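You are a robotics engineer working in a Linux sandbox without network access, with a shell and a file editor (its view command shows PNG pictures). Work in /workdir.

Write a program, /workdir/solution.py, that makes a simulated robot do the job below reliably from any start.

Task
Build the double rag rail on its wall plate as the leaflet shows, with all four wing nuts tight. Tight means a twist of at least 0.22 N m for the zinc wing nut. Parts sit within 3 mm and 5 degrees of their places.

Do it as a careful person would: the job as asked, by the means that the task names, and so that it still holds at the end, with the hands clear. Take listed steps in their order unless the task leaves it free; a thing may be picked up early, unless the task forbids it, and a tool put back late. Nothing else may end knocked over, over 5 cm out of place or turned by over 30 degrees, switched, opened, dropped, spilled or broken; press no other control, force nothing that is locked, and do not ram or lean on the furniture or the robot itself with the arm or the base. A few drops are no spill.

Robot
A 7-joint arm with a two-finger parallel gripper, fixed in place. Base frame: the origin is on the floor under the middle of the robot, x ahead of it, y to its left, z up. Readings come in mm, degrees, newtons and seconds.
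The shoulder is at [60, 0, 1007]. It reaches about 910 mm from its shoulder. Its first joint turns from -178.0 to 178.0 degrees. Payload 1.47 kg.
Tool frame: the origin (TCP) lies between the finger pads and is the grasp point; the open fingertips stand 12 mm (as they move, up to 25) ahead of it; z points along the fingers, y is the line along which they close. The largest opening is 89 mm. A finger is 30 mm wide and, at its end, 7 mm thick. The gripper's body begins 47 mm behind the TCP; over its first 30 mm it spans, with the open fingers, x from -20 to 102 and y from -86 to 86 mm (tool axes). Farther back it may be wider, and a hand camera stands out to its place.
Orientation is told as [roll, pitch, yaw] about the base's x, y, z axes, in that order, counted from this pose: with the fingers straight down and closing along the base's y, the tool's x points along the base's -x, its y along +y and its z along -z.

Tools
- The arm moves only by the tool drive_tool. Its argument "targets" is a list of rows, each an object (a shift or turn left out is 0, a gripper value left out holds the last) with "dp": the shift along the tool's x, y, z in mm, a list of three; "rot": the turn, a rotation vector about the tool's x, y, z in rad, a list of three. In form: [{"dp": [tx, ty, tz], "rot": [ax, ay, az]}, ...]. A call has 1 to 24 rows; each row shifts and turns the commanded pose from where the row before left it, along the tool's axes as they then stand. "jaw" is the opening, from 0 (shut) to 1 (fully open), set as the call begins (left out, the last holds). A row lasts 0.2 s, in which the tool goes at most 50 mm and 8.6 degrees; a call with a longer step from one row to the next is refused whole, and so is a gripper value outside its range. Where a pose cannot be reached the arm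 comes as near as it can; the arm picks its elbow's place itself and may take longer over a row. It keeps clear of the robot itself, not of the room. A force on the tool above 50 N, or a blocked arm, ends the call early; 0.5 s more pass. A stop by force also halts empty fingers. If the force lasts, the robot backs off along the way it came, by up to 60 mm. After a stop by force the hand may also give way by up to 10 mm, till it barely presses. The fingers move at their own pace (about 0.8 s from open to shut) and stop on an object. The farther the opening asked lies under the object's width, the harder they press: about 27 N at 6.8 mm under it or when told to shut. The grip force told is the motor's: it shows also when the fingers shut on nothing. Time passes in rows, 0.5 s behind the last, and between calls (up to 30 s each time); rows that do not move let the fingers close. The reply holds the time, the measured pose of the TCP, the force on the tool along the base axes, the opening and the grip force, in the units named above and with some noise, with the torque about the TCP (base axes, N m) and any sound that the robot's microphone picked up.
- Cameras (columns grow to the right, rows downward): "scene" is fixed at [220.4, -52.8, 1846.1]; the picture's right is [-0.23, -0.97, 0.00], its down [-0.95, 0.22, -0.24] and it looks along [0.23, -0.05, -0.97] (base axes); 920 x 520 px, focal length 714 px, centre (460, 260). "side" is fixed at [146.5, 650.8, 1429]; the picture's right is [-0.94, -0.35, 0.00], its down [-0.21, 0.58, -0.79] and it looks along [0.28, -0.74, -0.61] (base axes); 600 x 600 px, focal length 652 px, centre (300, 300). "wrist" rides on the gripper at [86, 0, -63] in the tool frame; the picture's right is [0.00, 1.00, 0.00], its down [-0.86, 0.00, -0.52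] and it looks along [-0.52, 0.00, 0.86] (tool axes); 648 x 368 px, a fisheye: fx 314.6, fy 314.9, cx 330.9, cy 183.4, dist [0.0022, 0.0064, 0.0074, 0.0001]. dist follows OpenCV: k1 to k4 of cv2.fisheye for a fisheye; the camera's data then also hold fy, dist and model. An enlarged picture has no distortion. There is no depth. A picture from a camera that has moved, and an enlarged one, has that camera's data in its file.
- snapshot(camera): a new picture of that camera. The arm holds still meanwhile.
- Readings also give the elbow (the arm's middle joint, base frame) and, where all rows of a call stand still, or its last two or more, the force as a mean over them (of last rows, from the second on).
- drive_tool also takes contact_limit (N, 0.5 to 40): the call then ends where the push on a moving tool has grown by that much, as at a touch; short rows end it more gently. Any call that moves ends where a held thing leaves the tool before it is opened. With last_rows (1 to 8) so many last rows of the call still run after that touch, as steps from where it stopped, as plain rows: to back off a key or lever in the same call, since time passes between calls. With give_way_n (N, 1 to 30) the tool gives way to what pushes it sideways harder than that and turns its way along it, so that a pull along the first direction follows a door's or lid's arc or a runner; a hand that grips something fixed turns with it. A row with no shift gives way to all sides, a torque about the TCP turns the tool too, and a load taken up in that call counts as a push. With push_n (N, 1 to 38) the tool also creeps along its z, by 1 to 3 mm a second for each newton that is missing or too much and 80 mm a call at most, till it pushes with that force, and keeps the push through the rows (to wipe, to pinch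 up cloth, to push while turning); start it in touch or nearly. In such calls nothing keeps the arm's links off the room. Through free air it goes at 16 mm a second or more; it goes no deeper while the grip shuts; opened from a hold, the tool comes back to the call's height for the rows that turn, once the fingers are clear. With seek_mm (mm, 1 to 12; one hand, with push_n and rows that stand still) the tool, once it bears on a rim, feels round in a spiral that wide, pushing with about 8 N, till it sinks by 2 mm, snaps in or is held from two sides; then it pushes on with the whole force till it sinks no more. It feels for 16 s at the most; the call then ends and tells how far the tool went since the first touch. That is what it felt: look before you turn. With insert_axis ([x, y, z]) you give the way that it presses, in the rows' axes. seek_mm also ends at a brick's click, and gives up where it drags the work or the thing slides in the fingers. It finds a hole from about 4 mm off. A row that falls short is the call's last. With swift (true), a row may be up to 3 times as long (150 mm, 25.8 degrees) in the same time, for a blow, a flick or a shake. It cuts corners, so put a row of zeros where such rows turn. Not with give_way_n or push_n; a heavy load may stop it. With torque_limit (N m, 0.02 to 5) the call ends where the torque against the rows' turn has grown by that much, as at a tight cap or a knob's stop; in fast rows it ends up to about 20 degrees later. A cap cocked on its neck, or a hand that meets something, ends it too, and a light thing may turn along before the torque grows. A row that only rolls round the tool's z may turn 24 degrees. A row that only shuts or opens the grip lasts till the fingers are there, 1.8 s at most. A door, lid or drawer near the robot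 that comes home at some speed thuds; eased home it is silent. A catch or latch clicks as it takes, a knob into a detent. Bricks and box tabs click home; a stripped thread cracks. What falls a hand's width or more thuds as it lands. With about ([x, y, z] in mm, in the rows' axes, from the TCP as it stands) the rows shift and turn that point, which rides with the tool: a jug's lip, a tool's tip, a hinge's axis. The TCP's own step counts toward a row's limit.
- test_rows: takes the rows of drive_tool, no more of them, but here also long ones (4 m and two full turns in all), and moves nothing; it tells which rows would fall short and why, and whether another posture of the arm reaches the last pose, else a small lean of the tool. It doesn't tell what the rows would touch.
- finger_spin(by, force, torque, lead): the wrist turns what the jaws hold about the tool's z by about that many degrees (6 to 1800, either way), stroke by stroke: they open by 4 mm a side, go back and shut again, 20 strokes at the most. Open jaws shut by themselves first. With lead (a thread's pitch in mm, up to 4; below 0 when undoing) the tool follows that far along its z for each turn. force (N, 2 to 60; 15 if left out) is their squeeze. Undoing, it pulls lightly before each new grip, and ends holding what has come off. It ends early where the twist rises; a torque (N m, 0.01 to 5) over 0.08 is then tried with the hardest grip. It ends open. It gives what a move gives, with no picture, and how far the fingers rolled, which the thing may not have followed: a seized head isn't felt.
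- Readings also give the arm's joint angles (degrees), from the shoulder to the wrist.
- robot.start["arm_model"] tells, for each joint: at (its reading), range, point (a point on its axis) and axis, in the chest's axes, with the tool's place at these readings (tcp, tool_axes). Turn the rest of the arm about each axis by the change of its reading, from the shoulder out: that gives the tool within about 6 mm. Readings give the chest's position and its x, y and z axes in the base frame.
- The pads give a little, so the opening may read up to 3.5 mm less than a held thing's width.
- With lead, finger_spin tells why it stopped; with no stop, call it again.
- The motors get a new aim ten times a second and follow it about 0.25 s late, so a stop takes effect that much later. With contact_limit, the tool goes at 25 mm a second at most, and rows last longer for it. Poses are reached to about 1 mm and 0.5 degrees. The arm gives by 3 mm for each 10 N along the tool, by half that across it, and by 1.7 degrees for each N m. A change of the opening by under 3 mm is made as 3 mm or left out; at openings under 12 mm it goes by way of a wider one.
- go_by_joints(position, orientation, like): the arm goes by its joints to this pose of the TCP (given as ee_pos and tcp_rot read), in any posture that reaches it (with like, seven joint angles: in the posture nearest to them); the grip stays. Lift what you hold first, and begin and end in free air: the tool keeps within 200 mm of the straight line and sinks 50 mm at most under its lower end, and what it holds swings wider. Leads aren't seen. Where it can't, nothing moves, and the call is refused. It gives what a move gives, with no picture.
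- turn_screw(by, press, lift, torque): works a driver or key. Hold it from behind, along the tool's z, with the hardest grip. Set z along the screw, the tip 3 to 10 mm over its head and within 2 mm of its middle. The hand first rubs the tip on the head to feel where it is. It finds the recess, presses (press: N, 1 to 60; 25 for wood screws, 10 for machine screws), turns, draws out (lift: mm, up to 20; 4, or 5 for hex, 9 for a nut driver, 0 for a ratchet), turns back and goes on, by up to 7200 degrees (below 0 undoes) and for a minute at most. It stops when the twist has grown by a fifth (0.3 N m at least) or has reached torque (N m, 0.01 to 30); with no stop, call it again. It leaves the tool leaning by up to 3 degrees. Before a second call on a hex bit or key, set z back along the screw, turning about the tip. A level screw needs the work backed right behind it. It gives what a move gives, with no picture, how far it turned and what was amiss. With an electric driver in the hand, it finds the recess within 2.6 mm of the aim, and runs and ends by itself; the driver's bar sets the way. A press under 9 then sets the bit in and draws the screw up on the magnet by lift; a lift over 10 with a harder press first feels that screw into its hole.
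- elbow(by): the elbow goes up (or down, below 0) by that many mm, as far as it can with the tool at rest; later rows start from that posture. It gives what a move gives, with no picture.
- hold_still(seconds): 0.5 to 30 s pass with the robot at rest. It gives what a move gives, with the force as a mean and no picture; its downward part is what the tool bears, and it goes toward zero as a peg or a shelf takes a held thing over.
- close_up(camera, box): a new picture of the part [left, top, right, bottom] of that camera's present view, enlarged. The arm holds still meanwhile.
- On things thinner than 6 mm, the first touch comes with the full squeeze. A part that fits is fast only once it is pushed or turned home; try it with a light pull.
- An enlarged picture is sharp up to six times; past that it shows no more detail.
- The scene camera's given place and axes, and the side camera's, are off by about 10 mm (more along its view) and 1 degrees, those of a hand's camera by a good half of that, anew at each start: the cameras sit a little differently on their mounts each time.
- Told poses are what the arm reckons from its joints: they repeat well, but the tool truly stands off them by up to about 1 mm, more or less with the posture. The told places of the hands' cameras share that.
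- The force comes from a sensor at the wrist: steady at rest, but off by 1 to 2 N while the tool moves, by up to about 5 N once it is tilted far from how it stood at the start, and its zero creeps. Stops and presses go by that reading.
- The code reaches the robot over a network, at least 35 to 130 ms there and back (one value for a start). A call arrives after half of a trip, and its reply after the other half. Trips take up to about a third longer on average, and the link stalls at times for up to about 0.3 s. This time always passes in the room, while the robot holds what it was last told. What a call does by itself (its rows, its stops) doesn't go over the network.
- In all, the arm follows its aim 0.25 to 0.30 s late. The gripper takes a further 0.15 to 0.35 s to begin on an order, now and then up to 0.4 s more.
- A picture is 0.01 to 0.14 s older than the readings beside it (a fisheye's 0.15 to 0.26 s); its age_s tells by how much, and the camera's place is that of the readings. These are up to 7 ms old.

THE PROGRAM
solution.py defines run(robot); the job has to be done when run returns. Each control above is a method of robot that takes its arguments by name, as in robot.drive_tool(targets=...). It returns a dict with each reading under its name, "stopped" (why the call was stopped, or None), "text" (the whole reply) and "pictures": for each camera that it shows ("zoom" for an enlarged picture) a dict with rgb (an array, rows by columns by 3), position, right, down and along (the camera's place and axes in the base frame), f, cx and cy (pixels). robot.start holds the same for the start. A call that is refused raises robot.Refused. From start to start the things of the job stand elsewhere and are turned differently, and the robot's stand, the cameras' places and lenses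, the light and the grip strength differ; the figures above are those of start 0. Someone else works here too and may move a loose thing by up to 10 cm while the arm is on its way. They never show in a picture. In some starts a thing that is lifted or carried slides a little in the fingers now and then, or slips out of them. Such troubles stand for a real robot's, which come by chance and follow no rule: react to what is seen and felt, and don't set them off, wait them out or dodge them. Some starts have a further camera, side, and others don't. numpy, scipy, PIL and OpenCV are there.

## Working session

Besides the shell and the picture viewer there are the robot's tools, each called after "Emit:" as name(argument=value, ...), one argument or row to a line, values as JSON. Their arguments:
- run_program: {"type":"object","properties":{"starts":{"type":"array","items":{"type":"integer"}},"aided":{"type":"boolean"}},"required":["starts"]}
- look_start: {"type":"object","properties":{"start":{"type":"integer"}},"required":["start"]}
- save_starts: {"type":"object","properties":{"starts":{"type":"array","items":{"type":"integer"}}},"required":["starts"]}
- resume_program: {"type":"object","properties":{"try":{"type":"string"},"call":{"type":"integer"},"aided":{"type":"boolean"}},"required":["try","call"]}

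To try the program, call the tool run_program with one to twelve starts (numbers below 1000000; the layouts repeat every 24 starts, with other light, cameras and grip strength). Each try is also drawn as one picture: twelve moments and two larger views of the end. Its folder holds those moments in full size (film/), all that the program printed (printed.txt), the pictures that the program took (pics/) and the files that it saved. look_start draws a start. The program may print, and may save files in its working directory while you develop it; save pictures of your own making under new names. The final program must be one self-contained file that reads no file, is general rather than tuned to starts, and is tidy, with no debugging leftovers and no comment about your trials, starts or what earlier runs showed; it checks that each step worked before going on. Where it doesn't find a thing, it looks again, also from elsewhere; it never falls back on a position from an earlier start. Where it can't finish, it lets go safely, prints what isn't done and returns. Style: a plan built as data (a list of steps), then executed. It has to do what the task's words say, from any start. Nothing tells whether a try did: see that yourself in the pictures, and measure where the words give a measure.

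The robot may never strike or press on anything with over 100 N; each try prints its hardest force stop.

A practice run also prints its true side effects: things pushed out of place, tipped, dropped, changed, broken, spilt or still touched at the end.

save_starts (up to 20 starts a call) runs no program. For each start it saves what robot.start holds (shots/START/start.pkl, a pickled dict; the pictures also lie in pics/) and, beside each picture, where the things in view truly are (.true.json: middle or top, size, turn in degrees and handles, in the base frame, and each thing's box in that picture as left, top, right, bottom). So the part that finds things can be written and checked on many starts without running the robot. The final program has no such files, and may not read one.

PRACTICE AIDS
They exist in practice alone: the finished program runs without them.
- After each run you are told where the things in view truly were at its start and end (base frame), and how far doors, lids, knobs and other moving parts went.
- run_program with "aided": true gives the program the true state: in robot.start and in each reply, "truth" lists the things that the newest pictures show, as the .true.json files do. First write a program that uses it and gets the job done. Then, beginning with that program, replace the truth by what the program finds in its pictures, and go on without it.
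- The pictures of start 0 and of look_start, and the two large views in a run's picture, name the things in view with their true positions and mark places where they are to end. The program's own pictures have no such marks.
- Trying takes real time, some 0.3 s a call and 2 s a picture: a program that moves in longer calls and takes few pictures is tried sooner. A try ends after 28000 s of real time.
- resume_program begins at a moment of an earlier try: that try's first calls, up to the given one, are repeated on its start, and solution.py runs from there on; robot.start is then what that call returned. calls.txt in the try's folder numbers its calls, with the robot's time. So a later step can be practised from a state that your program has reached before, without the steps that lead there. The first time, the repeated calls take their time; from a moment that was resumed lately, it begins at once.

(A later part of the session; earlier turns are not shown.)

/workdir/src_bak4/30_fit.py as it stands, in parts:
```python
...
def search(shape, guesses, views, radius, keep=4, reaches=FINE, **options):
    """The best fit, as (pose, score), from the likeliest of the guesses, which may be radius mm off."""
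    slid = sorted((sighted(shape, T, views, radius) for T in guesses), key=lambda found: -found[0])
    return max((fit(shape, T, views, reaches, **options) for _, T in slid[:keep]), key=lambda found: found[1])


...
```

```bash
cd /workdir; cat src/85_nut.py; cat src/88_plan.py; cat src/dev_log.py; cat src/d_full.py src/d_res.py src/d_off.py src/d_rng.py; cat mk.sh
```

```text
# ---------------------------------------------------------------------------
# The wing nuts
# ---------------------------------------------------------------------------

SPIN_OPENING = 46.0     # the fingers swing clear of the wings
HUB_GRIP = 17.5         # how high the TCP stands over the middle of a nut held by its hub
CAUGHT = 9.5            # a nut that stands less high over its seat has dropped onto the thread
SNUG, TIGHT = 0.12, 0.36    # N m


class Fitter(Builder):
    def move_nuts_aside(self):
        """Brings nuts that would be hard to get at beside the finished rail to a free place."""
        scene = self.scene
        rail = [Part(kind, scene.plate @ seats(kind, spot)[0], True) for kind in KIT for spot in SPOTS[kind].values()]
        for _ in range(8):
            shut_in = (nut for nut in scene.loose(NUT) if box_distance(nut.place[None], scene.plate, PLATE_SIZE) < 90
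                       and not grasps(replace(scene, parts=rail), self.arm, nut, [], AWKWARD, 1))
            if not any(self.make_room(nut) for nut in shut_in):
                return

    def nut_is_upright(self):
        return (angle_between(self.grip[:3, 2], -Z) < 5 and abs(self.grip[0, 3]) < 6) or None

    def swing_room(self, spot):
        """The lowest and the highest heading of the camera between which to turn the nut at this spot."""
        place = apply(self.scene.plate, [*spot, NUT.level + HUB_GRIP + 2])
        angles = self.radial(place) + np.arange(-160, 161, 10)
        hand = hand_points(round(SPIN_OPENING))[0]
        costs = [self.arm.strain(T) + max(0, 40 - self.scene.over_clutter(apply(T, hand)).min()) / 25
                 for T in (upright_tool(place, angle) for angle in angles)]
        return cheapest((max(costs[i:i + n + 1]) + np.mean(costs[i:i + n + 1]) / 10 + extra, angles[[i, i + n]])
                        for n, extra in ((18, 0), (9, 0.3)) for i in range(len(angles) - n))[0]

    def camera_heading(self):
        """Counted on from straight out, so that it does not wrap within the wrist's range."""
        return self.radial(self.arm.aim[:3, 3]) + self.arm.polar(self.arm.aim)[5]

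    def screw(self, by, step, axis=None, **options):
        """Turns the tool clockwise round an upright axis, following the thread down; tells whether it got there."""
        start = self.arm.aim
        axis = start[:3, 3] if axis is None else axis
        return self.arm.drive([shift(-Z * THREAD_PITCH * angle / 360) @ turn(-Z * angle, axis) @ start
                               for angle in np.linspace(0, by, 1 + math.ceil(by / step))[1:]], **options)

    def start_nut(self, spot):
        """Sets a nut on a stud and gives it its first turn; a light pull tells that it has caught."""
        for nut in self.scene.loose(NUT):       # one may be on the stud already
            nut.built = nut.upright and norm(nut.place - apply(self.scene.plate, [*spot, NUT.level + 4])) < 7
        if self.scene.built_at(NUT, spot):
            return
        arm = self.arm
        low, high = self.swing_room(spot)
        self.fetch(NUT, self.nut_is_upright)
        wings = (inv(self.scene.plate) @ upright_tool(None, high) @ self.grip)[:3, 0]
        seat = shift([*spot, NUT.level]) @ turn(Z * heading(wings))
        for offset in FEELERS:
            aim = shift(offset) @ seat
            self.line_up(aim)
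            if angle_between(self.grip[:3, 2], -Z) > 10:
                break
            self.lower(self.tool_for(aim, 5), slow=20, limit=4.0)
            height = arm.pose[2, 3] - self.tool_for(aim)[2, 3]
            LOG("touch", f"{low:.0f} {high:.0f}", height, inv(self.scene.plate @ seat) @ arm.pose @ self.grip)
            if height < CAUGHT:
                self.screw(high - low, 8.0, (arm.aim @ self.grip)[:3, 3], torque_limit=SNUG)
            caught = not self.comes_free(3.0)
            LOG("pull", f"{arm.opening}", caught, inv(self.scene.plate @ seat) @ arm.pose @ self.grip)
            self.check_grip()
            if caught:
                self.let_go(6.0, built=True)
                return
        raise Setback("the wing nut does not catch the thread")

    def sight_nut(self, nut, spot, camera_heading):
        """Looks from just above how high a nut stands on its stud and how it is turned; returns its height."""
        seat = self.scene.plate @ shift([*spot, NUT.level])
        above = upright_tool(seat[:3, 3] + Z * (HUB_GRIP + 45), camera_heading)
        self.travel(self.lifted(above))
        self.arm.jaws(SPIN_OPENING)
        self.sight_plate(math.copysign(1, spot[0]))
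        seat = self.scene.plate @ shift([*spot, NUT.level])
        view = self.look_at(seat[:3, 3] + Z * 4, 26, nut)
        guesses = [seat @ shift(Z * z) @ turn(Z * yaw) for z in (1, 4, 7) for yaw in range(0, 180, 12)]
        seen, score = best(fits(NUT.shape, guesses, [view], 0, 10, slack=(0.4, 0.4, 4, 0.5, 0.5, 15)))
        LOG("nut", "", score, inv(seat) @ seen, [view], NUT.shape, None, seen)
        if score < FAIR_FIT:
            self.scene.lose(nut)
            raise Setback("the wing nut is not on its stud")
        height = seen[2, 3] - seat[2, 3]
        nut.pose = shift(seat[:3, 3] + Z * height) @ turn(Z * heading(seen[:3, 0]))
        return height

    def regrip(self, nut, low, high):
        """Swings the open fingers back and shuts them on a nut: on its hub if there is room, else on its wing tips."""
        arm, wings = self.arm, heading(nut.pose[:3, 0])
        hub, either = (high + 5 - (high + 5 - wings) % period for period in (180, 90))
        place = nut.place * [1, 1, 0] + Z * (max(nut.place[2], self.scene.plate[2, 3] + NUT.level + 1.5) + HUB_GRIP)
        start, goal = self.camera_heading(), hub if hub > low + 30 else either
        arm.reckon()
        above = place + Z * 16 if arm.aim[2, 3] > place[2] + 16 else place
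        arm.drive(straight(arm.aim, upright_tool(above, start), 15.0) + [
            upright_tool(above, angle) for angle in np.linspace(start, goal, 2 + int(abs(goal - start) / 24))[1:]])
        if above is not place:
            arm.trim(upright_tool(above, goal))
            if self.lower(upright_tool(place, goal), limit=5.0) > 2:
                raise Setback("the fingers met something beside the wing nut")
        zero = arm.reply["ft_torque"][2]
        arm.jaws(0)
        if arm.opening < 10:
            raise Setback("the fingers missed the wing nut")
        return zero

    def stroke(self, nut, low, zero, snug):
        """Turns a gripped nut on, briskly while it runs free. Returns the last twist felt."""
        arm, twist = self.arm, 0.0
        start = self.camera_heading()
        slow_until = start - 30 if snug else math.inf
        while twist < TIGHT and self.camera_heading() > low + 2:
            if self.camera_heading() > slow_until:
                self.screw(4, 2)
            else:
                far = nut.place[2] > self.scene.plate[2, 3] + NUT.level + 2.5
                if not self.screw(self.camera_heading() - low, 24 if far else 12, torque_limit=SNUG):
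                    slow_until = self.camera_heading() - 20
            twist = arm.reply["ft_torque"][2] - zero
            if twist > TIGHT:
                arm.rest()
                twist = min(twist, arm.reply["ft_torque"][2] - zero)
            if twist > SNUG:
                slow_until = self.camera_heading() - 20
            LOG("stroke", f"w {arm.opening} F {arm.reply['contact_force']} h {self.camera_heading():.0f} nut {nut.place[2] - self.scene.plate[2, 3] - NUT.level:.1f} tool {arm.pose[2, 3] - self.scene.plate[2, 3] - NUT.level - HUB_GRIP:.1f}", twist, shift(arm.pose[:3, 3] - nut.place))
        by = start - self.camera_heading()
        nut.pose = shift(-Z * THREAD_PITCH * by / 360) @ turn(-Z * by, nut.place) @ nut.pose
        return twist

    def tighten(self, spot):
        """Runs a nut down its stud and tightens it until the wrist feels twist enough."""
        if not self.scene.built_at(NUT, spot):
            self.start_nut(spot)
        nut = self.scene.built_at(NUT, spot)
        low, high = self.swing_room(spot)
        height = self.sight_nut(nut, spot, np.clip(self.camera_heading(), low, high))
        twist = TIGHT if height < 2.0 else 0.0
        for _ in range(math.ceil((max(height, 0) + 2.5) / THREAD_PITCH * 360 / (high - low)) + 2):
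            twist = self.stroke(nut, low, self.regrip(nut, low, high), twist > SNUG)
            self.arm.jaws(SPIN_OPENING)
            if twist >= TIGHT:
                break
        else:
            raise Setback("the wing nut does not come tight")
        if self.sight_nut(nut, spot, self.camera_heading()) > 3.0:
            raise Setback("the wing nut is fast, but stands too high")


# ---------------------------------------------------------------------------
# The plan
# ---------------------------------------------------------------------------

TRIES = 12

PLAN = [
    ("find the wall plate and the parts", Fitter.get_bearings),
    ("move aside the wing nuts that the rail would shut in", Fitter.move_nuts_aside),
    *((f"put on the {side} spacer block", Fitter.install, SPACER, spot) for side, spot in FEET.items()),
    *((f"put on the {side} lower saddle", Fitter.install, SADDLE, spot) for side, spot in FEET.items()),
    *((f"lay in the {row} rail bar", Fitter.install, BAR, spot) for row, spot in GROOVES.items()),
    *((f"put on the {side} upper clamp", Fitter.install, CLAMP, spot) for side, spot in FEET.items()),
    *((f"put on the {side} steel strap", Fitter.install, STRAP, spot) for side, spot in FEET.items()),
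    *((f"centre the {row} rail bar", Fitter.centre_bar, spot) for row, spot in GROOVES.items()),
    *((f"screw on the {stud} wing nut", Fitter.tighten, spot) for stud, spot in STUDS.items()),
    *((f"check that the {stud} wing nut is still tight", Fitter.tighten, spot) for stud, spot in STUDS.items()),
]


def carry_out(fitter, name, action, *arguments):
    """Tries a step until it works, with a new look at the table after each setback; tells whether it did."""
    fitter.tried.clear()
    for attempt in range(TRIES):
        try:
            if attempt:
                fitter.recover()
            action(fitter, *arguments)
            return True
        except (Setback, fitter.arm.robot.Refused, ValueError) as trouble:
            print(f"Could not {name}: {trouble}.")
            LOG("!!!", f"{name}: {trouble}" + (traceback.format_exc() if isinstance(trouble, ValueError) else ""), 0, np.eye(4))
    return False


def run(robot):
    fitter = Fitter(robot)
    steps = list(PLAN)
    try:
        while steps and carry_out(fitter, *steps[0]):
            del steps[0]
    finally:
        fitter.stand_clear()
        print("Not done: " + "; ".join(step[0] for step in steps) + "." if steps else
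              "The rag rail is built, and all four wing nuts are tight.")
import pickle, base64, time, traceback
np.set_printoptions(precision=1, suppress=True, linewidth=200)
DEV = dict(n=0, calls=0, t=0, log=open('log.txt', 'w'), pics=True)
class Counted:
    def __init__(self, robot):
        self._robot, self.start, self.Refused = robot, robot.start, robot.Refused
    def __getattr__(self, name):
        def call(**k):
            DEV['calls'] += 1
            r = getattr(self._robot, name)(**k)
            DEV['t'] = r.get('t', DEV['t'])
            if r.get('stopped') or name in ('finger_spin',) or 'heard' in r['text'] or 'sound' in r['text'] or DEV.get('verbose'):
                SAY('   call', DEV['calls'], name, {a: b for a, b in k.items() if a != 'targets'}, ' | '.join(l for l in r['text'].split('\n') if not l.startswith(('joint', 'elbow', 'chest')))[:900])
            return r
        return call
def SAY(*a):
    print(*a, file=DEV['log'], flush=True)
def six(T):
    return f"{T[:3, 3]} {rotation_of(T)}"
def LOG(tag, name, score, T, views=(), shape=None, old=None, drawn=None):
    DEV['n'] += 1
    extra = '' if old is None else f" moved {T[:3, 3] - old[:3, 3]} {rotation_of(T @ inv(old))}"
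    SAY(f"{DEV['n']:3d} c{DEV['calls']} t{DEV['t']:.0f} {tag} {name} {score:.2f} {six(T)}{extra}")
    if views and DEV['pics']:
        ims = []
        for view in views:
            im = np.clip(view.rgb * 1.2, 0, 255).astype(np.uint8).copy()
            p, _ = view.visible_edges(shape, T if drawn is None else drawn)
            for u in view.pixels(p): cv2.circle(im, (int(u[0] * 16), int(u[1] * 16)), 16, (0, 255, 255), -1, cv2.LINE_AA, 4)
            ims.append(cv2.resize(im, (int(im.shape[1] * 600 / im.shape[0]), 600), interpolation=cv2.INTER_AREA))
        cv2.imwrite(f"L{DEV['n']:03d}_{tag}.jpg", np.hstack(ims)[..., ::-1])
KINDS = {k.name: k for k in KIT}
def CHECKPOINT(B, tag):
    s = B.scene
    state = dict(calls=DEV['calls'], tag=tag, start={k: v for k, v in B.arm.robot.start.items() if k in ('chest position', 'arm_model')},
                 lens={k: (np.zeros((368, 648, 0)) if k == 'rgb' else v) for k, v in B.eye.lens.items()}, told=B.eye.told_mount, mount=B.eye.mount, aim=B.arm.aim,
                 board=s.board, plate=s.plate, parts=[(p.kind.name, p.pose, p.built) for p in s.parts],
                 chart=s.chart.T, clutter=s.clutter.astype(np.float16), held=B.held and B.held.kind.name, grip=B.grip)
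    pickle.dump(state, open(f'state_{tag}.pkl', 'wb'))
    SAY('== checkpoint', tag, 'call', DEV['calls'])
def RESTORE(cls, robot, state):
    robot.start = {**robot.start, **state['start'], 'pictures': {'wrist': state['lens']}}
    B = cls(robot)
    B.eye.told_mount, B.eye.mount, B.arm.aim, B.arm.resting = state['told'], state['mount'], state['aim'], False
    s = B.scene
    s.board, s.plate, s.parts = state['board'], state['plate'], [Part(KINDS[n], T, b) for n, T, b in state['parts']]
    s.chart, s.clutter = Chart(state['chart'], (1200, 560), 1.5), state['clutter'].astype(np.float32)
    B.held, B.grip = state['held'] and Part(KINDS[state['held']], np.eye(4)), state['grip']
    DEV['calls'] = state['calls']
    return B
_run, _carry = run, carry_out
def carry_out(fitter, name, action, *arguments):
    ok = _carry(fitter, name, action, *arguments)
    i = [s[0] for s in PLAN].index(name)
    SAY('#####', i, name, ok, 't', DEV['t'], 'cpu', round(time.process_time()))
    if ok: CHECKPOINT(fitter, str(i))
    return ok
def run(robot):
    try:
        _run(Counted(robot))
    except Exception:
        SAY(traceback.format_exc()); print(traceback.format_exc()[-400:])
def run(robot):
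    B = RESTORE(Fitter, Counted(robot), STATE)
    try:
        for step in PLAN[FIRST:LAST]:
            if not carry_out(B, *step): break
        B.stand_clear()
    except Exception:
        SAY(traceback.format_exc()); print(traceback.format_exc()[-400:])
_shb = Fitter.sight_held_bar
OFFS = [-40, 62]
def shb(self):
    _shb(self)
    if OFFS and not getattr(self.held, 'faked', False):
        self.held.faked = True
        self.grip = self.grip @ shift(X * OFFS.pop(0))
        SAY('faked')
Fitter.sight_held_bar = shb
FIRST, LAST = 17, 22
#!/bin/bash
cd /workdir/src; cat "$@" > ../solution.py; python3 -m py_compile ../solution.py
```

```bash
cd /workdir; cat src/40_arm.py src/70_work.py; python3 - <<'P'
import cv2,glob,numpy as np
d='runs/046_start259/pics/'
fs=[f for f in sorted(glob.glob(d+'*_zoom.png'),key=lambda f:int(f.split('/')[-1].split('_')[0])) if 680<=int(f.split('/')[-1].split('_')[0])<=860]
print([f.split('/')[-1] for f in fs])
ims=[]
for f in fs:
    im=cv2.imread(f); h,w=im.shape[:2]; s=min(390/w,260/h); im=cv2.resize(im,None,fx=s,fy=s,interpolation=cv2.INTER_AREA)
    c=np.zeros((262,392,3),np.uint8); c[:im.shape[0],:im.shape[1]]=im; cv2.putText(c,f.split('/')[-1][:-9],(5,22),0,0.7,(0,255,255),2); ims.append(c)
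while len(ims)%4: ims.append(np.zeros_like(ims[0]))
cv2.imwrite('tmp/s259.png',np.vstack([np.hstack(ims[i:i+4]) for i in range(0,len(ims),4)]))
P
```

```text
# ---------------------------------------------------------------------------
# The hand and the arm
# ---------------------------------------------------------------------------

FULL_OPENING = 88.8
FINGERS_DOWN = turn(X * 180)
WRIST = Z * -247.0      # in the tool's frame


def tip_reach(opening):
    """How far the fingertips stand ahead of the TCP; the fingers swing on links of 55 mm."""
    return math.sqrt(55.0 ** 2 - (opening / 2 - 8.9) ** 2) - 30.0


def hand_boxes(opening):
    """The hand as boxes in the tool's frame: (low corner, high corner, room to keep round it)."""
    gap, tip = opening / 2, tip_reach(opening)
    knuckle = 52 + 34 * (opening / FULL_OPENING) ** 0.7
    finger = [((-15, gap, tip - 40), (15, gap + 7, tip), 1.0),
              ((-8, gap + 7, tip - 41), (8, gap + 14, tip - 7.8), 1.0),
              ((-14, gap + 2, -47), (14, gap + 17, tip - 41), 2.0),
              ((-10, gap + 17, -47), (10, gap + 28, tip - 46), 2.0),
              ((-10, gap + 28, -77), (10, knuckle, tip - 56), 3.0)]
    twin = [((a[0], -b[1], a[2]), (b[0], -a[1], b[2]), room) for a, b, room in finger]
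    return finger + twin + [((-24, -52, -77), (24, 52, -46), 4.0),      # the body
                            ((66, -22, -92), (108, 22, -47), 5.0),      # the camera
                            ((-61, -18, -138), (-38, 18, -95), 5.0),    # the box on its back
                            ((-38, -55, -150), (70, 55, -77), 5.0),
                            ((-50, -50, -290), (50, 50, -150), 15.0)]


@functools.lru_cache(maxsize=None)
def hand_points(opening):
    """Points on the hand, each with the room to keep round it."""
    clouds = [(box_points(low, high, 4 + 1.5 * room), room) for low, high, room in hand_boxes(opening)]
    return np.vstack([c for c, _ in clouds]), np.concatenate([np.full(len(c), room) for c, room in clouds])


def hand_shape(opening):
    """What of the hand can stand in its own camera's way."""
    shape = Shape(1.0)
    for low, high, _ in hand_boxes(opening)[:-4]:
        shape.box(np.subtract(low, [1, 0, 1]), np.add(high, [1, 0, 1]), edges=False)
    return shape


def upright_tool(place, camera_heading):
    return shift(place) @ turn(Z * camera_heading) @ FINGERS_DOWN


def straight(start, goal, step, degrees=8.0):
    """Poses along a straight line, the start left out."""
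    way, spin = goal[:3, 3] - start[:3, 3], rotation_of(goal @ inv(start))
    n = max(1, math.ceil(norm(way) / step), math.ceil(norm(spin) / degrees))
    return [moved(start, np.concatenate([way, spin]) * (i + 1) / n) for i in range(n)]


class Setback(Exception):
    """Something did not work; a new look and a new try may mend it."""


class Arm:
    """Moves the tool through poses in the base frame and keeps the last readings."""

    def __init__(self, robot):
        self.robot = robot
        self.shoulder = np.add(robot.start["chest position"], robot.start["arm_model"]["point"][0])
        self.note(robot.start)
        self.aim = self.pose
        self.resting = True

    def note(self, reply):
        self.reply = reply
        axes = Rotation.from_euler("xyz", reply["tcp_rot"], degrees=True).as_matrix() @ np.diag([-1.0, 1.0, -1.0])
        self.pose = pose(axes, reply["ee_pos"])
        self.opening = reply["gripper_width"]
        return reply

    def rows(self, poses):
        steps = (inv(a) @ b for a, b in zip([self.aim] + poses, poses))
        return [{"dp": s[:3, 3].tolist(), "rot": np.radians(rotation_of(s)).tolist()} for s in steps]

    def drive(self, poses, **options):
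        """Runs through the poses; tells whether it got to the last without being stopped."""
        self.resting = False
        for first in range(0, len(poses), 24):
            chunk = poses[first:first + 24]
            reply = self.note(self.robot.drive_tool(targets=self.rows(chunk), **options))
            if reply["stopped"] or "out of reach" in reply["text"]:
                self.aim = self.pose
                return False
            self.aim = chunk[-1]
        return True

    def line(self, goal, step=30.0, **options):
        return self.drive(straight(self.aim, goal, step), **options)

    def rest(self):
        if not self.resting:
            self.note(self.robot.hold_still(seconds=0.5))
            self.resting = True

    def reckon(self):
        """In free air: corrects the pose that the arm is thought to aim at by the readings."""
        off = np.concatenate([self.pose[:3, 3] - self.aim[:3, 3], rotation_of(self.pose @ inv(self.aim))])
        self.aim = moved(self.aim, off if norm(off[:3]) > 1.5 else 0.6 * off)

    def trim(self, goal, within=0.65):
        """In free air: goes to the goal and takes out what the tool stands off it."""
        for _ in range(5):
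            self.line(goal)
            self.rest()
            off = inv(goal) @ self.pose
            if np.abs(off[:3, 3]).max() <= within and np.abs(rotation_of(off)).max() <= 0.45:
                return
            self.reckon()
        if norm(off[:3, 3]) > 2:
            raise Setback("the arm does not get to its place")

    def raise_elbow(self):
        """The elbow drifts sideways and down over many moves; this brings it back up."""
        across = unit(np.cross(Z, apply(self.pose, WRIST) - self.shoulder))
        if abs(np.dot(self.reply["elbow"] - self.shoulder, across)) > 110:
            self.note(self.robot.elbow(by=300))

    @property
    def twisted(self):
        """Whether the shoulder or the wrist has turned over, which costs the arm much of its range."""
        joints = self.reply["joint angles"]
        return abs(wrap(joints[0] - heading(apply(self.pose, WRIST) - self.shoulder))) > 80 or abs(joints[4]) > 125

    def untwist(self):
        """In wide free air: brings the joints back to their plain posture."""
        polar = self.polar(self.pose)
        with contextlib.suppress(self.robot.Refused):
            self.note(self.robot.go_by_joints(position=self.reply["ee_pos"], orientation=self.reply["tcp_rot"],
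                                              like=[polar[1], 20, 0, 70, 0, 90, -polar[5]]))
        self.aim, self.resting = self.pose, False

    def jaws(self, opening):
        self.drive([self.aim], jaw=float(np.clip(opening / FULL_OPENING, 0, 1)))

    def reaches(self, poses):
        """Whether the arm can follow these poses from where it stands."""
        if len(poses) > 24:
            poses = [poses[i] for i in np.linspace(0, len(poses) - 1, 24).round().astype(int)]
        return "fall short" not in self.robot.test_rows(targets=self.rows(poses))["text"]

    def polar(self, T):
        """A pose as reach, bearing, height, lean (two parts) and the camera's heading from straight out."""
        out = T[:3, 3] - self.shoulder
        local = turn(Z * -heading(out)) @ T
        lean = unit(np.cross(-Z, local[:3, 2])) * angle_between(-Z, local[:3, 2])
        return np.array([norm(out[:2]), heading(out), T[2, 3], *lean[:2], heading((turn(-lean) @ local)[:3, 0])])

    def from_polar(self, polar):
        reach, angle, height, lean_x, lean_y, spin = polar
        place = self.shoulder * [1, 1, 0] + bearing(angle) * reach + Z * height
        return shift(place) @ turn(Z * angle) @ turn([lean_x, lean_y, 0]) @ turn(Z * spin) @ FINGERS_DOWN

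    def swing(self, start, goal):
        """Poses round the shoulder from start to goal, which keep the wrist's roll within its range."""
        a, b = self.polar(start), self.polar(goal)
        roll = self.reply["joint angles"][6]
        a[5] = wrap(a[5] + roll) - roll
        for n in itertools.count(1):
            poses = [self.from_polar(a + (b - a) * i / n) for i in range(n + 1)]
            if all(len(straight(p, q, 40.0)) == 1 for p, q in zip(poses, poses[1:])):
                return poses[1:]

    def span(self, T):
        """How far the arm has to stretch from its shoulder for a pose."""
        wrist = apply(T, WRIST) - self.shoulder
        along = np.dot(wrist, T[:3, 2])
        return math.hypot(along, math.sqrt(max(wrist @ wrist - along ** 2, 0)) - 76)

    def strain(self, T):
        """0 for a pose that suits the arm, 1 or more for one that it will hardly reach."""
        span, (*_, inward, spin) = self.span(T), self.polar(T)
        return max(0.0, (span - 600) / 45, (190 - span) / 50, (abs(spin) - 125) / 42, (-inward - 30) / 10)


# ---------------------------------------------------------------------------
# Getting about
# ---------------------------------------------------------------------------

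TRAVEL_Z = BOARD_Z + 103.0      # nothing of the hand or its load travels lower
LOOK_DISTANCE = 220.0


class Mover:
    def __init__(self, robot):
        self.arm = Arm(robot)
        self.eye = Eye(self.arm)
        self.scene = Scene()
        self.held = None        # the part in the hand
        self.grip = None        # its pose in the tool's frame
        self.tried = []         # holds that were tried for the step at hand and came to nothing
        self.tile_offsets = itertools.cycle([(0, 0, 0), (-40, -45, 0), (40, 40, 0)])

    def lifted(self, T):
        """The pose, raised as far as it takes to travel safely."""
        points = np.vstack([hand_points(round(self.arm.opening))[0]]
                           + ([apply(self.grip, corners(self.held.kind.size))] if self.held else []))
        points = apply(T, points)
        return shift(Z * max(0, TRAVEL_Z - points[:, 2].min(), 15 - self.scene.over_clutter(points).min())) @ T

    def aloft(self, T):
        """The pose lifted, and drawn in a little where it would else be out of reach."""
        high = self.lifted(T)
        excess = np.clip(self.arm.span(high) - 636, 0, 0.3 * (high[2, 3] - T[2, 3]))
        return shift(-excess * bearing(self.radial(T[:3, 3]))) @ high

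    def rise(self, least=0.0):
        """Lifts the hand clear of everything on the board."""
        self.arm.line(self.aloft(shift(Z * least) @ self.arm.aim))

    def route(self, goal):
        """Up, round and down."""
        start = self.arm.aim
        high = self.aloft(start)
        marks = [start, high] + [self.lifted(T) for T in self.arm.swing(high, self.aloft(goal))] + [goal]
        legs = [straight(a, b, 45.0, 8.4) for a, b in zip(marks, marks[1:]) if not np.allclose(a, b)]
        return sum(legs, []) or [goal]

    def mend_posture(self):
        arm = self.arm
        if arm.twisted:
            LOG("twisted", str(arm.reply["joint angles"]), 0, arm.pose)
            _, angle, *_, spin = arm.polar(arm.aim)
            arm.drive(self.route(arm.from_polar([560, angle, TABLE_Z + 380, 0, 0, spin])))
            if arm.pose[2, 3] > TABLE_Z + 300:
                arm.untwist()
            LOG("untwisted", str(arm.reply["joint angles"]), 0, arm.pose)

    def travel(self, goal):
        self.mend_posture()
        if not self.arm.drive(self.route(goal)):
            raise Setback(f"the arm did not get through: {self.arm.reply['stopped'] or 'out of reach'}")
        self.arm.raise_elbow()

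    def can_reach(self, goal, *then):
        self.mend_posture()
        return self.arm.reaches(self.route(goal) + list(then))

    def travel_to_one_of(self, goals):
        for goal in itertools.islice((T for T in goals if self.arm.strain(T) < 1.2), 12):
            if self.can_reach(goal):
                return self.travel(goal)
        raise Setback("no place to look from is in reach")

    def go_and_face(self, point, camera_heading, distance=LOOK_DISTANCE, tip=0.0):
        """Brings the camera before a point, if it can with this heading and the tool tipped so far toward it."""
        out = bearing(self.radial(point))
        options = []
        for swerve, outward, back in itertools.product((0, 20, -20, 45, -45, 90, -90, 180), (0, 15, 30, -15), (0, 40)):
            angle = camera_heading + swerve
            lean = np.cross(bearing(angle), Z) * tip + np.cross(out, Z) * outward
            T = self.eye.station(point, distance + back, angle, lean)
            high = self.lifted(T)
            cost = abs(swerve) / 60 + abs(outward) / 30 + back / 60 + 3 * self.arm.strain(high)
            options.append((cost + (high[2, 3] - T[2, 3]) / 15, high))
        self.travel_to_one_of(cheapest(options))

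    def radial(self, point):
        return heading(point - self.arm.shoulder)

    def look_at(self, points, pad, part=None, plate=True):
        return self.eye.look(points, pad, self.scene.solids(part, plate))


def cheapest(options):
    """The options of (cost, option) pairs, the cheapest first."""
    return [option for _, option in sorted(options, key=lambda pair: pair[0])]


['738_zoom.png', '739_zoom.png', '744_zoom.png', '755_zoom.png', '768_zoom.png', '772_zoom.png', '778_zoom.png', '786_zoom.png', '789_zoom.png', '790_zoom.png', '804_zoom.png', '805_zoom.png']
```

View /workdir/tmp/s259.png

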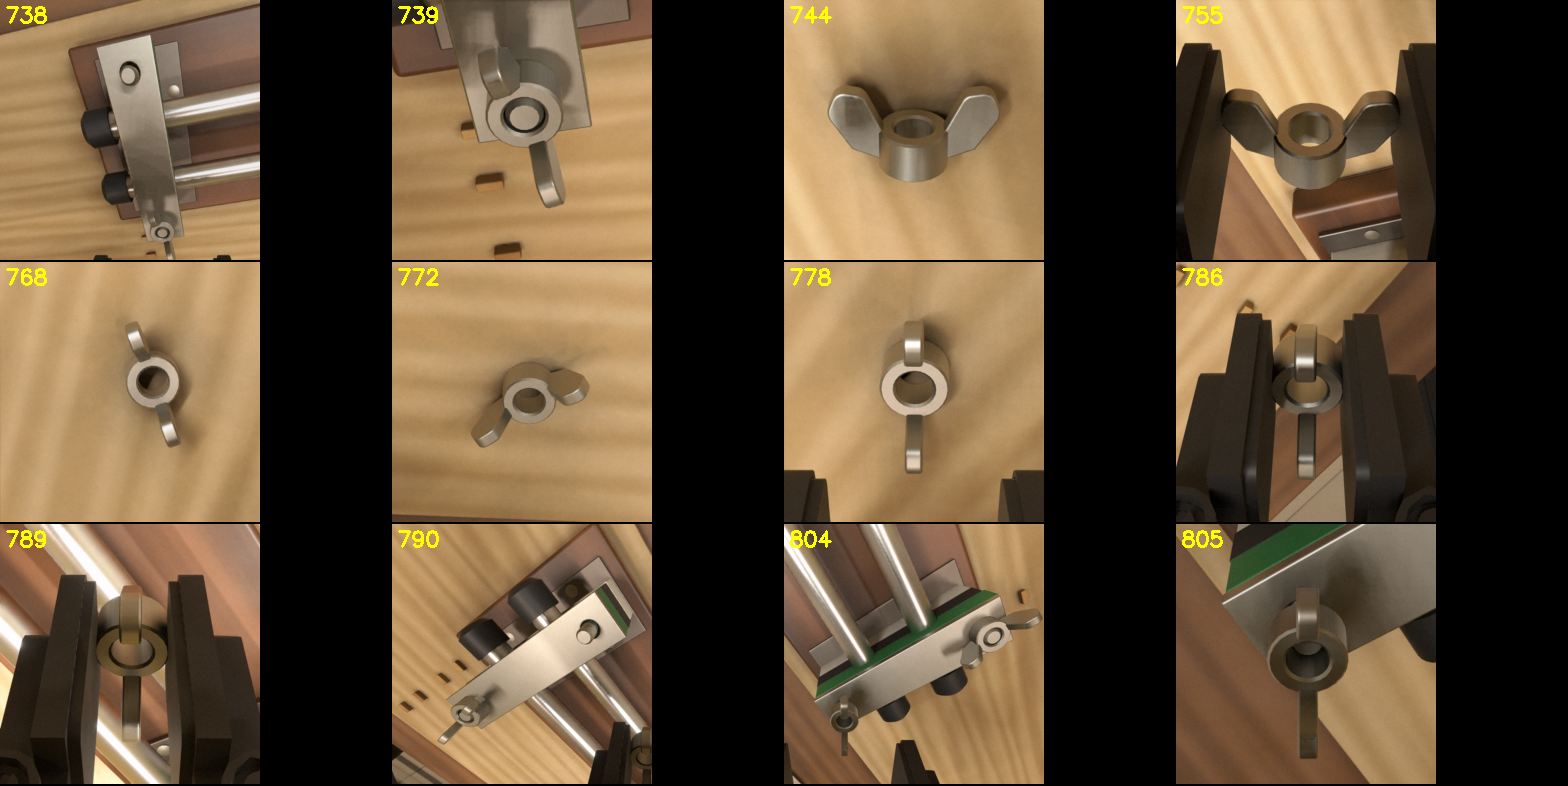

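```bash
cd /workdir; cmp solution.py tmp/final_v2.py && cmp runs/046_start259/solution.py tmp/final_v2.py && echo backup-ok
cat > tmp/probe.py <<'P'
def run(robot):
    s = robot.start
    for k in ("t", "ee_pos", "tcp_rot", "contact_force", "ft_torque", "gripper_width", "grip_force", "joint angles", "elbow", "stopped"):
        print(k, s.get(k))
    print(s.get("text", "")[:600])
    for cam in ("scene", "side", "wrist"):
        try:
            r = robot.snapshot(camera=cam)
        except robot.Refused as e:
            print(cam, e)
    r = robot.hold_still(seconds=0.5)
    print(r["contact_force"], r["ft_torque"])
P
cp tmp/probe.py solution.py
python3 - <<'P'
import cv2,glob,numpy as np
d='runs/046_start259/pics/'
fs=[f for f in sorted(glob.glob(d+'*_zoom.png'),key=lambda f:int(f.split('/')[-1].split('_')[0])) if 805<int(f.split('/')[-1].split('_')[0])<=930]
print([f.split('/')[-1] for f in fs])
ims=[]
for f in fs[:12]:
    im=cv2.imread(f); h,w=im.shape[:2]; s=min(390/w,300/h); im=cv2.resize(im,None,fx=s,fy=s,interpolation=cv2.INTER_AREA)
    c=np.zeros((302,392,3),np.uint8); c[:im.shape[0],:im.shape[1]]=im; cv2.putText(c,f.split('/')[-1][:-9],(5,22),0,0.7,(0,255,255),2); ims.append(c)
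while len(ims)%4: ims.append(np.zeros_like(ims[0]))
cv2.imwrite('tmp/s259b.png',np.vstack([np.hstack(ims[i:i+4]) for i in range(0,len(ims),4)]))
P
# longest runs of consecutive short drive calls in every try of the final build
python3 - <<'P'
import glob
for d in sorted(glob.glob('/workdir/runs/04[1256]_*')):
    L=[l.split() for l in open(d+'/calls.txt')]
    L=[(int(a[0]),float(a[1]),a[3]) for a in L if len(a)>=4]
    runs=[];n=0
    for p,c in zip(L,L[1:]):
        if c[2]=='drive_tool' and 0.85<c[1]-p[1]<1.3: n+=1
        else:
            if n>=11: runs.append((p[0],n))
            n=0
    print(d.split('/')[-1],runs)
P
```

```text
backup-ok
['884_zoom.png', '889_zoom.png', '893_zoom.png', '897_zoom.png', '901_zoom.png', '905_zoom.png', '909_zoom.png', '913_zoom.png', '914_zoom.png']
041_start200 [(843, 14), (1184, 12)]
041_start201 []
041_start202 []
041_start203 [(983, 12)]
041_start204 []
041_start205 []
041_start206 [(950, 13), (1088, 12)]
041_start207 [(904, 11), (1371, 13)]
041_start208 [(693, 15), (876, 14)]
041_start209 []
041_start210 [(654, 11), (836, 20)]
041_start211 []
042_start212 []
042_start213 []
042_start214 []
042_start215 [(629, 12), (923, 12)]
042_start216 []
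042_start217 [(914, 11)]
042_start218 [(847, 13), (992, 11), (1135, 14)]
042_start219 []
042_start220 []
042_start221 [(870, 12)]
042_start222 [(1046, 11)]
042_start223 [(773, 15)]
045_start236 [(700, 12), (835, 11), (973, 12), (1140, 12)]
045_start237 [(1022, 12), (1182, 15)]
045_start238 [(650, 12), (860, 11)]
045_start239 [(1152, 14)]
045_start240 []
045_start241 []
045_start242 []
045_start243 []
045_start244 []
045_start245 [(655, 11), (979, 11)]
045_start246 []
045_start247 []
046_start248 []
046_start249 [(810, 16), (945, 13), (1259, 11)]
046_start250 []
046_start251 []
046_start252 []
046_start253 [(858, 12), (1027, 13)]
046_start254 []
046_start255 []
046_start256 []
046_start257 [(974, 20), (994, 17)]
046_start258 []
046_start259 [(815, 29)]
```

Emit:
resume_program(
  try="046_start259",
  call=815,
)

```text
start 259: the program ran to its end; ended at 1142 s after 4 calls; force stops 0; side effects: rr nut3 is still touched; picture: runs/047_start259/film.png
truly, at the start (base frame, mm): wall plate middle [516.0, 276.0, 791.0], turned -45.0 degrees; spacer block middle [384.0, 524.0, 759.0], turned 106.0 degrees; lower saddle middle [279.0, 582.0, 755.0], turned 49.0 degrees; upper clamp middle [262.0, 375.0, 756.0], turned 81.0 degrees; steel strap middle [186.0, 419.0, 760.0], turned -45.0 degrees; rail bar middle [437.0, 197.0, 760.0], turned -45.0 degrees; spacer block middle [846.0, 49.0, 757.0], turned 37.0 degrees; lower saddle middle [701.0, 161.0, 756.0], turned 142.0 degrees; upper clamp middle [712.0, 87.0, 756.0], turned -45.0 degrees; steel strap middle [660.0, -54.0, 760.0], turned -45.0 degrees; rail bar middle [396.0, 156.0, 760.0], turned -45.0 degrees; zinc wing nut middle [374.0, 112.0, 748.0], turned -104.0 degrees; zinc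 wing nut middle [185.0, 334.0, 757.0], turned -19.0 degrees; zinc wing nut middle [644.0, 16.0, 757.0], turned -35.0 degrees; zinc wing nut middle [733.0, 52.0, 757.0], turned 24.0 degrees; rail board middle [474.0, 233.0, 749.0], turned -45.0 degrees
truly, at the end (base frame, mm): wall plate middle [505.0, 291.0, 791.0], turned -47.0 degrees; spacer block middle [580.0, 210.0, 780.0], turned 133.0 degrees; lower saddle middle [581.0, 210.0, 797.0], turned -47.0 degrees; upper clamp middle [580.0, 210.0, 813.0], turned 133.0 degrees; steel strap middle [580.0, 211.0, 822.0], turned -48.0 degrees; rail bar middle [491.0, 278.0, 805.0], turned -47.0 degrees; spacer block middle [431.0, 373.0, 780.0], turned 133.0 degrees; lower saddle middle [431.0, 372.0, 797.0], turned 133.0 degrees; upper clamp middle [431.0, 372.0, 812.0], turned -47.0 degrees; steel strap middle [431.0, 372.0, 822.0], turned -47.0 degrees; rail bar middle [520.0, 305.0, 805.0], turned -47.0 degrees; zinc wing nut middle [375.0, 112.0, 748.0], turned -104.0 degrees; zinc wing nut middle [399.0, 343.0, 834.0], turned -126.0 degrees; zinc wing nut middle [646.0, 15.0, 757.0], turned -35.0 degrees; zinc wing nut middle [462.0, 401.0, 836.0], turned 104.0 degrees; rail board middle [474.0, 234.0, 749.0], turned -45.0 degrees
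t 1140.6
ee_pos [467.2, 378.5, 853.5]
tcp_rot [0.6, -0.4, 102.3]
contact_force [-2.7, -1.9, 1.7]
ft_torque [-0.08, 0.1, 0.1]
gripper_width 3.9
grip_force 26.2
joint angles [45.4, 23.7, -3.0, 105.0, 2.4, 51.7, 118.9]
elbow [178.0, 115.9, 1253.9]
stopped None
t: 1140.6
ee_pos: [467.2, 378.5, 853.5]
tcp_rot: [0.6, -0.4, 102.3]
contact_force: [-2.7, -1.9, 1.7]
ft_torque: [-0.08, 0.1, 0.1]
gripper_width: 3.9
grip_force: 26.2
joint angles: [45.4, 23.7, -3.0, 105.0, 2.4, 51.7, 118.9]
elbow: [178.0, 115.9, 1253.9]
joints allow a turn about the tool's z of: [60.0, -330.0]
chest position: [-0.1, 0.1, 1007.1]
chest axes: [[1.0, 0.0, 0.0001], [0.0, 1.0, 0.0001], [-0.0001, -0.0001, 1.0]]
[-2.7, -1.8, 1.8] [-0.06, 0.1, 0.11]
```

```bash
cd /workdir; ls runs/047_start259/pics; head -3 solution.py; python3 - <<'P'
import cv2,glob,numpy as np
fs=sorted(glob.glob('runs/047_start259/pics/*.png'))
ims=[cv2.imread(f) for f in fs[-3:]]
ims=[cv2.resize(i,None,fx=440/i.shape[0],fy=440/i.shape[0]) for i in ims]
cv2.imwrite('tmp/p815.png',np.hstack(ims))
P
```

```text
876_scene.json
876_scene.png
877_side.json
877_side.png
878_wrist.json
878_wrist.png
def run(robot):
    s = robot.start
    for k in ("t", "ee_pos", "tcp_rot", "contact_force", "ft_torque", "gripper_width", "grip_force", "joint angles", "elbow", "stopped"):
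```

View /workdir/tmp/p815.png

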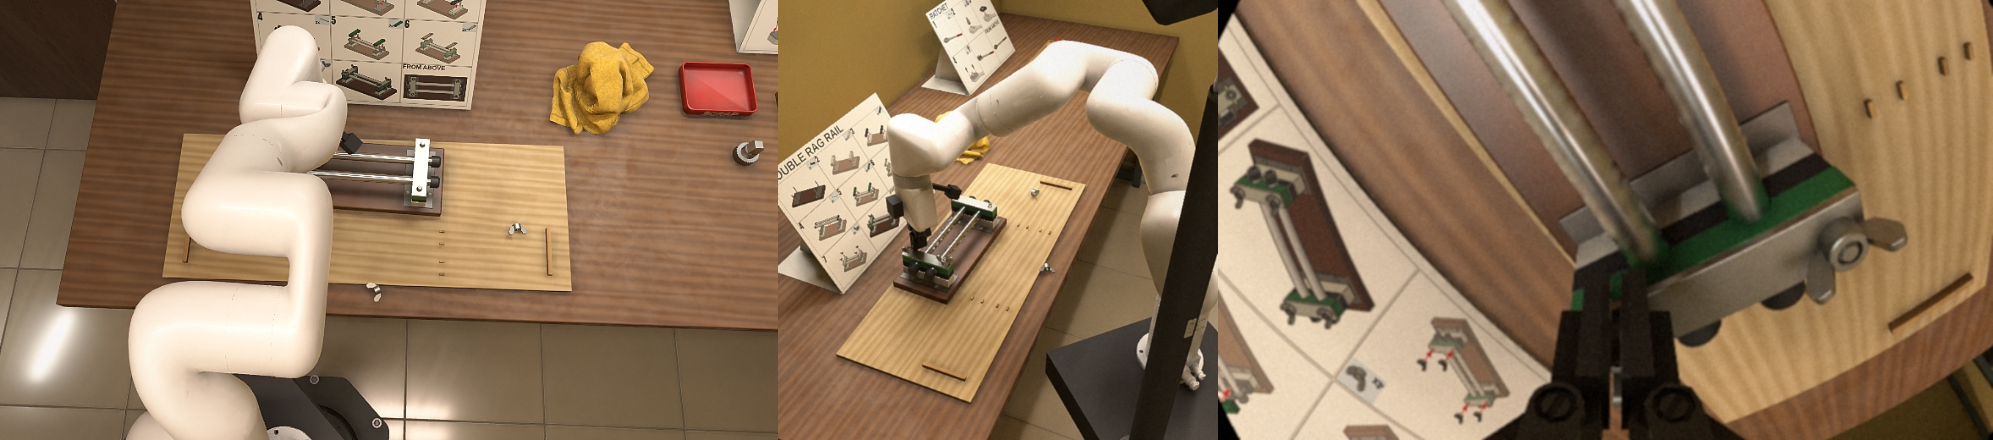

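Emit:
resume_program(
  try="046_start259",
  call=785,
)

```text
start 259: the program ran to its end; ended at 1110 s after 4 calls; force stops 0; side effects: rr nut3 is still touched; picture: runs/048_start259/film.png
truly, at the start (base frame, mm): wall plate middle [516.0, 276.0, 791.0], turned -45.0 degrees; spacer block middle [384.0, 524.0, 759.0], turned 106.0 degrees; lower saddle middle [279.0, 582.0, 755.0], turned 49.0 degrees; upper clamp middle [262.0, 375.0, 756.0], turned 81.0 degrees; steel strap middle [186.0, 419.0, 760.0], turned -45.0 degrees; rail bar middle [437.0, 197.0, 760.0], turned -45.0 degrees; spacer block middle [846.0, 49.0, 757.0], turned 37.0 degrees; lower saddle middle [701.0, 161.0, 756.0], turned 142.0 degrees; upper clamp middle [712.0, 87.0, 756.0], turned -45.0 degrees; steel strap middle [660.0, -54.0, 760.0], turned -45.0 degrees; rail bar middle [396.0, 156.0, 760.0], turned -45.0 degrees; zinc wing nut middle [374.0, 112.0, 748.0], turned -104.0 degrees; zinc wing nut middle [185.0, 334.0, 757.0], turned -19.0 degrees; zinc wing nut middle [644.0, 16.0, 757.0], turned -35.0 degrees; zinc wing nut middle [733.0, 52.0, 757.0], turned 24.0 degrees; rail board middle [474.0, 233.0, 749.0], turned -45.0 degrees
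truly, at the end (base frame, mm): wall plate middle [515.0, 260.0, 791.0], turned -44.0 degrees; spacer block middle [594.0, 183.0, 780.0], turned 136.0 degrees; lower saddle middle [596.0, 183.0, 797.0], turned -44.0 degrees; upper clamp middle [595.0, 184.0, 813.0], turned 136.0 degrees; steel strap middle [595.0, 184.0, 822.0], turned -44.0 degrees; rail bar middle [501.0, 246.0, 805.0], turned -44.0 degrees; spacer block middle [436.0, 338.0, 780.0], turned 136.0 degrees; lower saddle middle [437.0, 337.0, 797.0], turned 136.0 degrees; upper clamp middle [436.0, 337.0, 812.0], turned -44.0 degrees; steel strap middle [437.0, 337.0, 822.0], turned -44.0 degrees; rail bar middle [530.0, 275.0, 805.0], turned -44.0 degrees; zinc wing nut middle [374.0, 112.0, 748.0], turned -104.0 degrees; zinc wing nut middle [406.0, 306.0, 834.0], turned -122.0 degrees; zinc wing nut middle [644.0, 16.0, 757.0], turned -35.0 degrees; zinc wing nut middle [466.0, 367.0, 836.0], turned -143.0 degrees; rail board middle [474.0, 233.0, 749.0], turned -45.0 degrees
t 1108.2
ee_pos [467.5, 382.1, 854.5]
tcp_rot [-0.1, -0.3, -76.5]
contact_force [2.7, 2.3, 1.1]
ft_torque [0.02, 0.05, -0.01]
gripper_width 25.5
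grip_force 27.6
joint angles [20.4, 26.3, 25.9, 104.1, -14.3, 53.1, -50.8]
elbow [212.9, 82.0, 1248.9]
stopped None
t: 1108.2
ee_pos: [467.5, 382.1, 854.5]
tcp_rot: [-0.1, -0.3, -76.5]
contact_force: [2.7, 2.3, 1.1]
mean force: [2.06, 1.41, 0.71]
ft_torque: [0.02, 0.05, -0.01]
gripper_width: 25.5
grip_force: 27.6
joint angles: [20.4, 26.3, 25.9, 104.1, -14.3, 53.1, -50.8]
elbow: [212.9, 82.0, 1248.9]
joints allow a turn about the tool's z of: [240.0, -150.0]
chest position: [-0.0, 0.1, 1007.1]
chest axes: [[1.0, 0.0, 0.0], [0.0, 1.0, 0.0], [0.0, 0.0, 1.0]]
[2.6, 2.1, 1.2] [0.01, 0.08, -0.01]
```

```bash
cd /workdir; cp tmp/final_v2.py solution.py; ls -ld --time-style=full-iso runs/046_start259 runs/047* runs/048* tmp/probe.py; grep -n -A16 "^NUT\|def nut_shape\|def wing" src/25_parts.py | head -70
python3 - <<'P'
import glob,re,collections
H=collections.Counter(); odd=[]
for f in sorted(glob.glob('/workdir/runs/0[234]*/log.txt')):
    for l in open(f):
        m=re.search(r' stroke w ([\d.]+) F',l)
        if m:
            w=float(m.group(1)); H[int(w)]+=1
            if not (14<=w<=19 or w>=35): odd.append((f.split('/')[-2],l.strip()[:150]))
print(sorted(H.items())); print(len(odd))
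for o in odd[:40]: print(o)
P
```

```text
drwxr-xr-x 4 agent agent 4096 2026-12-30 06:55:30.822492205 +0000 runs/046_start259
drwxr-xr-x 4 agent agent 4096 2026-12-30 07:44:45.186633442 +0000 runs/047_start259
drwxr-xr-x 4 agent agent 4096 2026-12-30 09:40:25.130965215 +0000 runs/048_start259
-rw-r--r-- 1 agent agent  480 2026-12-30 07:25:52.186579277 +0000 tmp/probe.py
73:def nut_shape():
74-    shape = Shape(1.3)
75-    shape.rod(Z * -9.55, Z * -0.45, 8.0)
76-    for z, radius in itertools.product((-9.55, -0.45), (4.2, 7.95)):
77-        shape.ring(Z * z, Z, radius)
78-    wing = np.array([[x, -2.0, z] for x, z in ((7.4, -7.4), (13.8, -4.8), (18.6, 3.3), (18.4, 5.6), (17.2, 8.2),
79-                                               (15.9, 9.3), (11.7, 8.7), (10.6, 7.4), (7.3, 0.6))])
80-    for side in (-1, 1):
81-        shape.prism(wing * [side, 1, 1], Y * 4, creases=(1,))
82-        shape.solid(wing * [side, 1, 1], Y * 4)
83-    return shape
84-
85-
86-@dataclass(eq=False)
87-class Kind:
88-    name: str
89-    shape: Shape
--
111:NUT = Kind("wing nut", nut_shape(), (38, 16, 20), "small", 84.0, 7.0)
112-
113-FEET = {"left": (-STUD_X, 0), "right": (STUD_X, 0)}
114-GROOVES = {"far": (0, GROOVE_Y), "near": (0, -GROOVE_Y)}
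115-STUDS = {f"{row} {side}": (x, y) for side, (x, _) in FEET.items() for row, y in (("near", -STUD_Y), ("far", STUD_Y))}
116-SPOTS = {CLAMP: FEET, BAR: GROOVES, SADDLE: FEET, SPACER: FEET, STRAP: FEET, NUT: STUDS}    # where on the plate
117-KIT = {kind: len(spots) for kind, spots in SPOTS.items()}
118-
119-
[(14, 145), (15, 4803), (16, 2278), (37, 31)]
0
```

```bash
cd /workdir; cp tmp/probe.py solution.py; grep -n -A32 "def recover" src/*.py | cut -d- -f3- | head -60; grep -n -A26 "def sight_plate" src/*.py | cut -d- -f3- | head -50; grep -n -A14 "def stand_clear" src/*.py | cut -d- -f3-
```

```text
src/77_handle.py:254:    def recover(self):
        """Frees the hand and looks at the table anew."""
        self.free_hand()
        if self.scene.board is not None:
            self.arm.jaws(FULL_OPENING)
            views = self.tiles(self.scene.board)
            self.find_plate_again(views)
            self.take_stock(views)

    def stand_clear(self):
        """Leaves the hand empty, open and well above the table."""
        arm = self.arm
        try:
            self.free_hand()
        except (Setback, arm.robot.Refused):
            if self.held:
                self.lower(shift(Z * (TABLE_Z - arm.aim[2, 3])) @ arm.aim, limit=4.0)
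                self.let_go()
        self.rise(50)
        arm.jaws(FULL_OPENING)


src/72_find.py:139:    def sight_plate(self, side):
        """Measures the plate afresh by one of its feet, from where the hand is; tells whether it was seen."""
        foot = apply(self.scene.plate @ shift([side * STUD_X, 0, 52]), corners((55, 115, 66)))
        view = self.look_at(foot, 5, plate=False)
        if self.held:
            view.solids += self.held.kind.shape.solids_at(view.tool @ self.grip)
        known, slack = self.scene.plate, (10, 10, 0.5, 0.15, 0.15, 3)
        sight, (_, slid) = foot.mean(0) - view.camera[:3, 3], view.slide(PLATE, known, 12)
        slid = shift(sight * (known[2, 3] - slid[2, 3]) / sight[2]) @ slid      # the plate keeps its height
        T, score = fit(PLATE, known, [view], FINE[1:], slack)
        other, better = fit(PLATE, slid, [view], FINE, slack)
        if better > score + 0.03:
            T, score = other, better
        LOG("plate", "", score, T, [view], PLATE, self.scene.plate)
        if score > 0.5:
            self.scene.move_plate(T)
        return score > 0.5

    def find_plate_again(self, views):
        """Looks for the plate where it was, and then where the tiles show it."""
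        known = self.scene.plate
        shown = shift(Z * (known[2, 3] - BOARD_Z)) @ Survey(views, self.scene.board).plate()
        shown = shown if np.dot(shown[:3, 0], known[:3, 0]) > 0 else shown @ turn(Z * 180)
        for guess, side in itertools.product((known, shown), (-1, 1)):
            self.scene.move_plate(guess)
            self.go_and_face(apply(guess, [side * STUD_X, 0, 45]), heading(guess[:3, 1]), 215, 15)
            if self.sight_plate(side):
src/77_handle.py:263:    def stand_clear(self):
        """Leaves the hand empty, open and well above the table."""
        arm = self.arm
        try:
            self.free_hand()
        except (Setback, arm.robot.Refused):
            if self.held:
                self.lower(shift(Z * (TABLE_Z - arm.aim[2, 3])) @ arm.aim, limit=4.0)
                self.let_go()
        self.rise(50)
        arm.jaws(FULL_OPENING)
```

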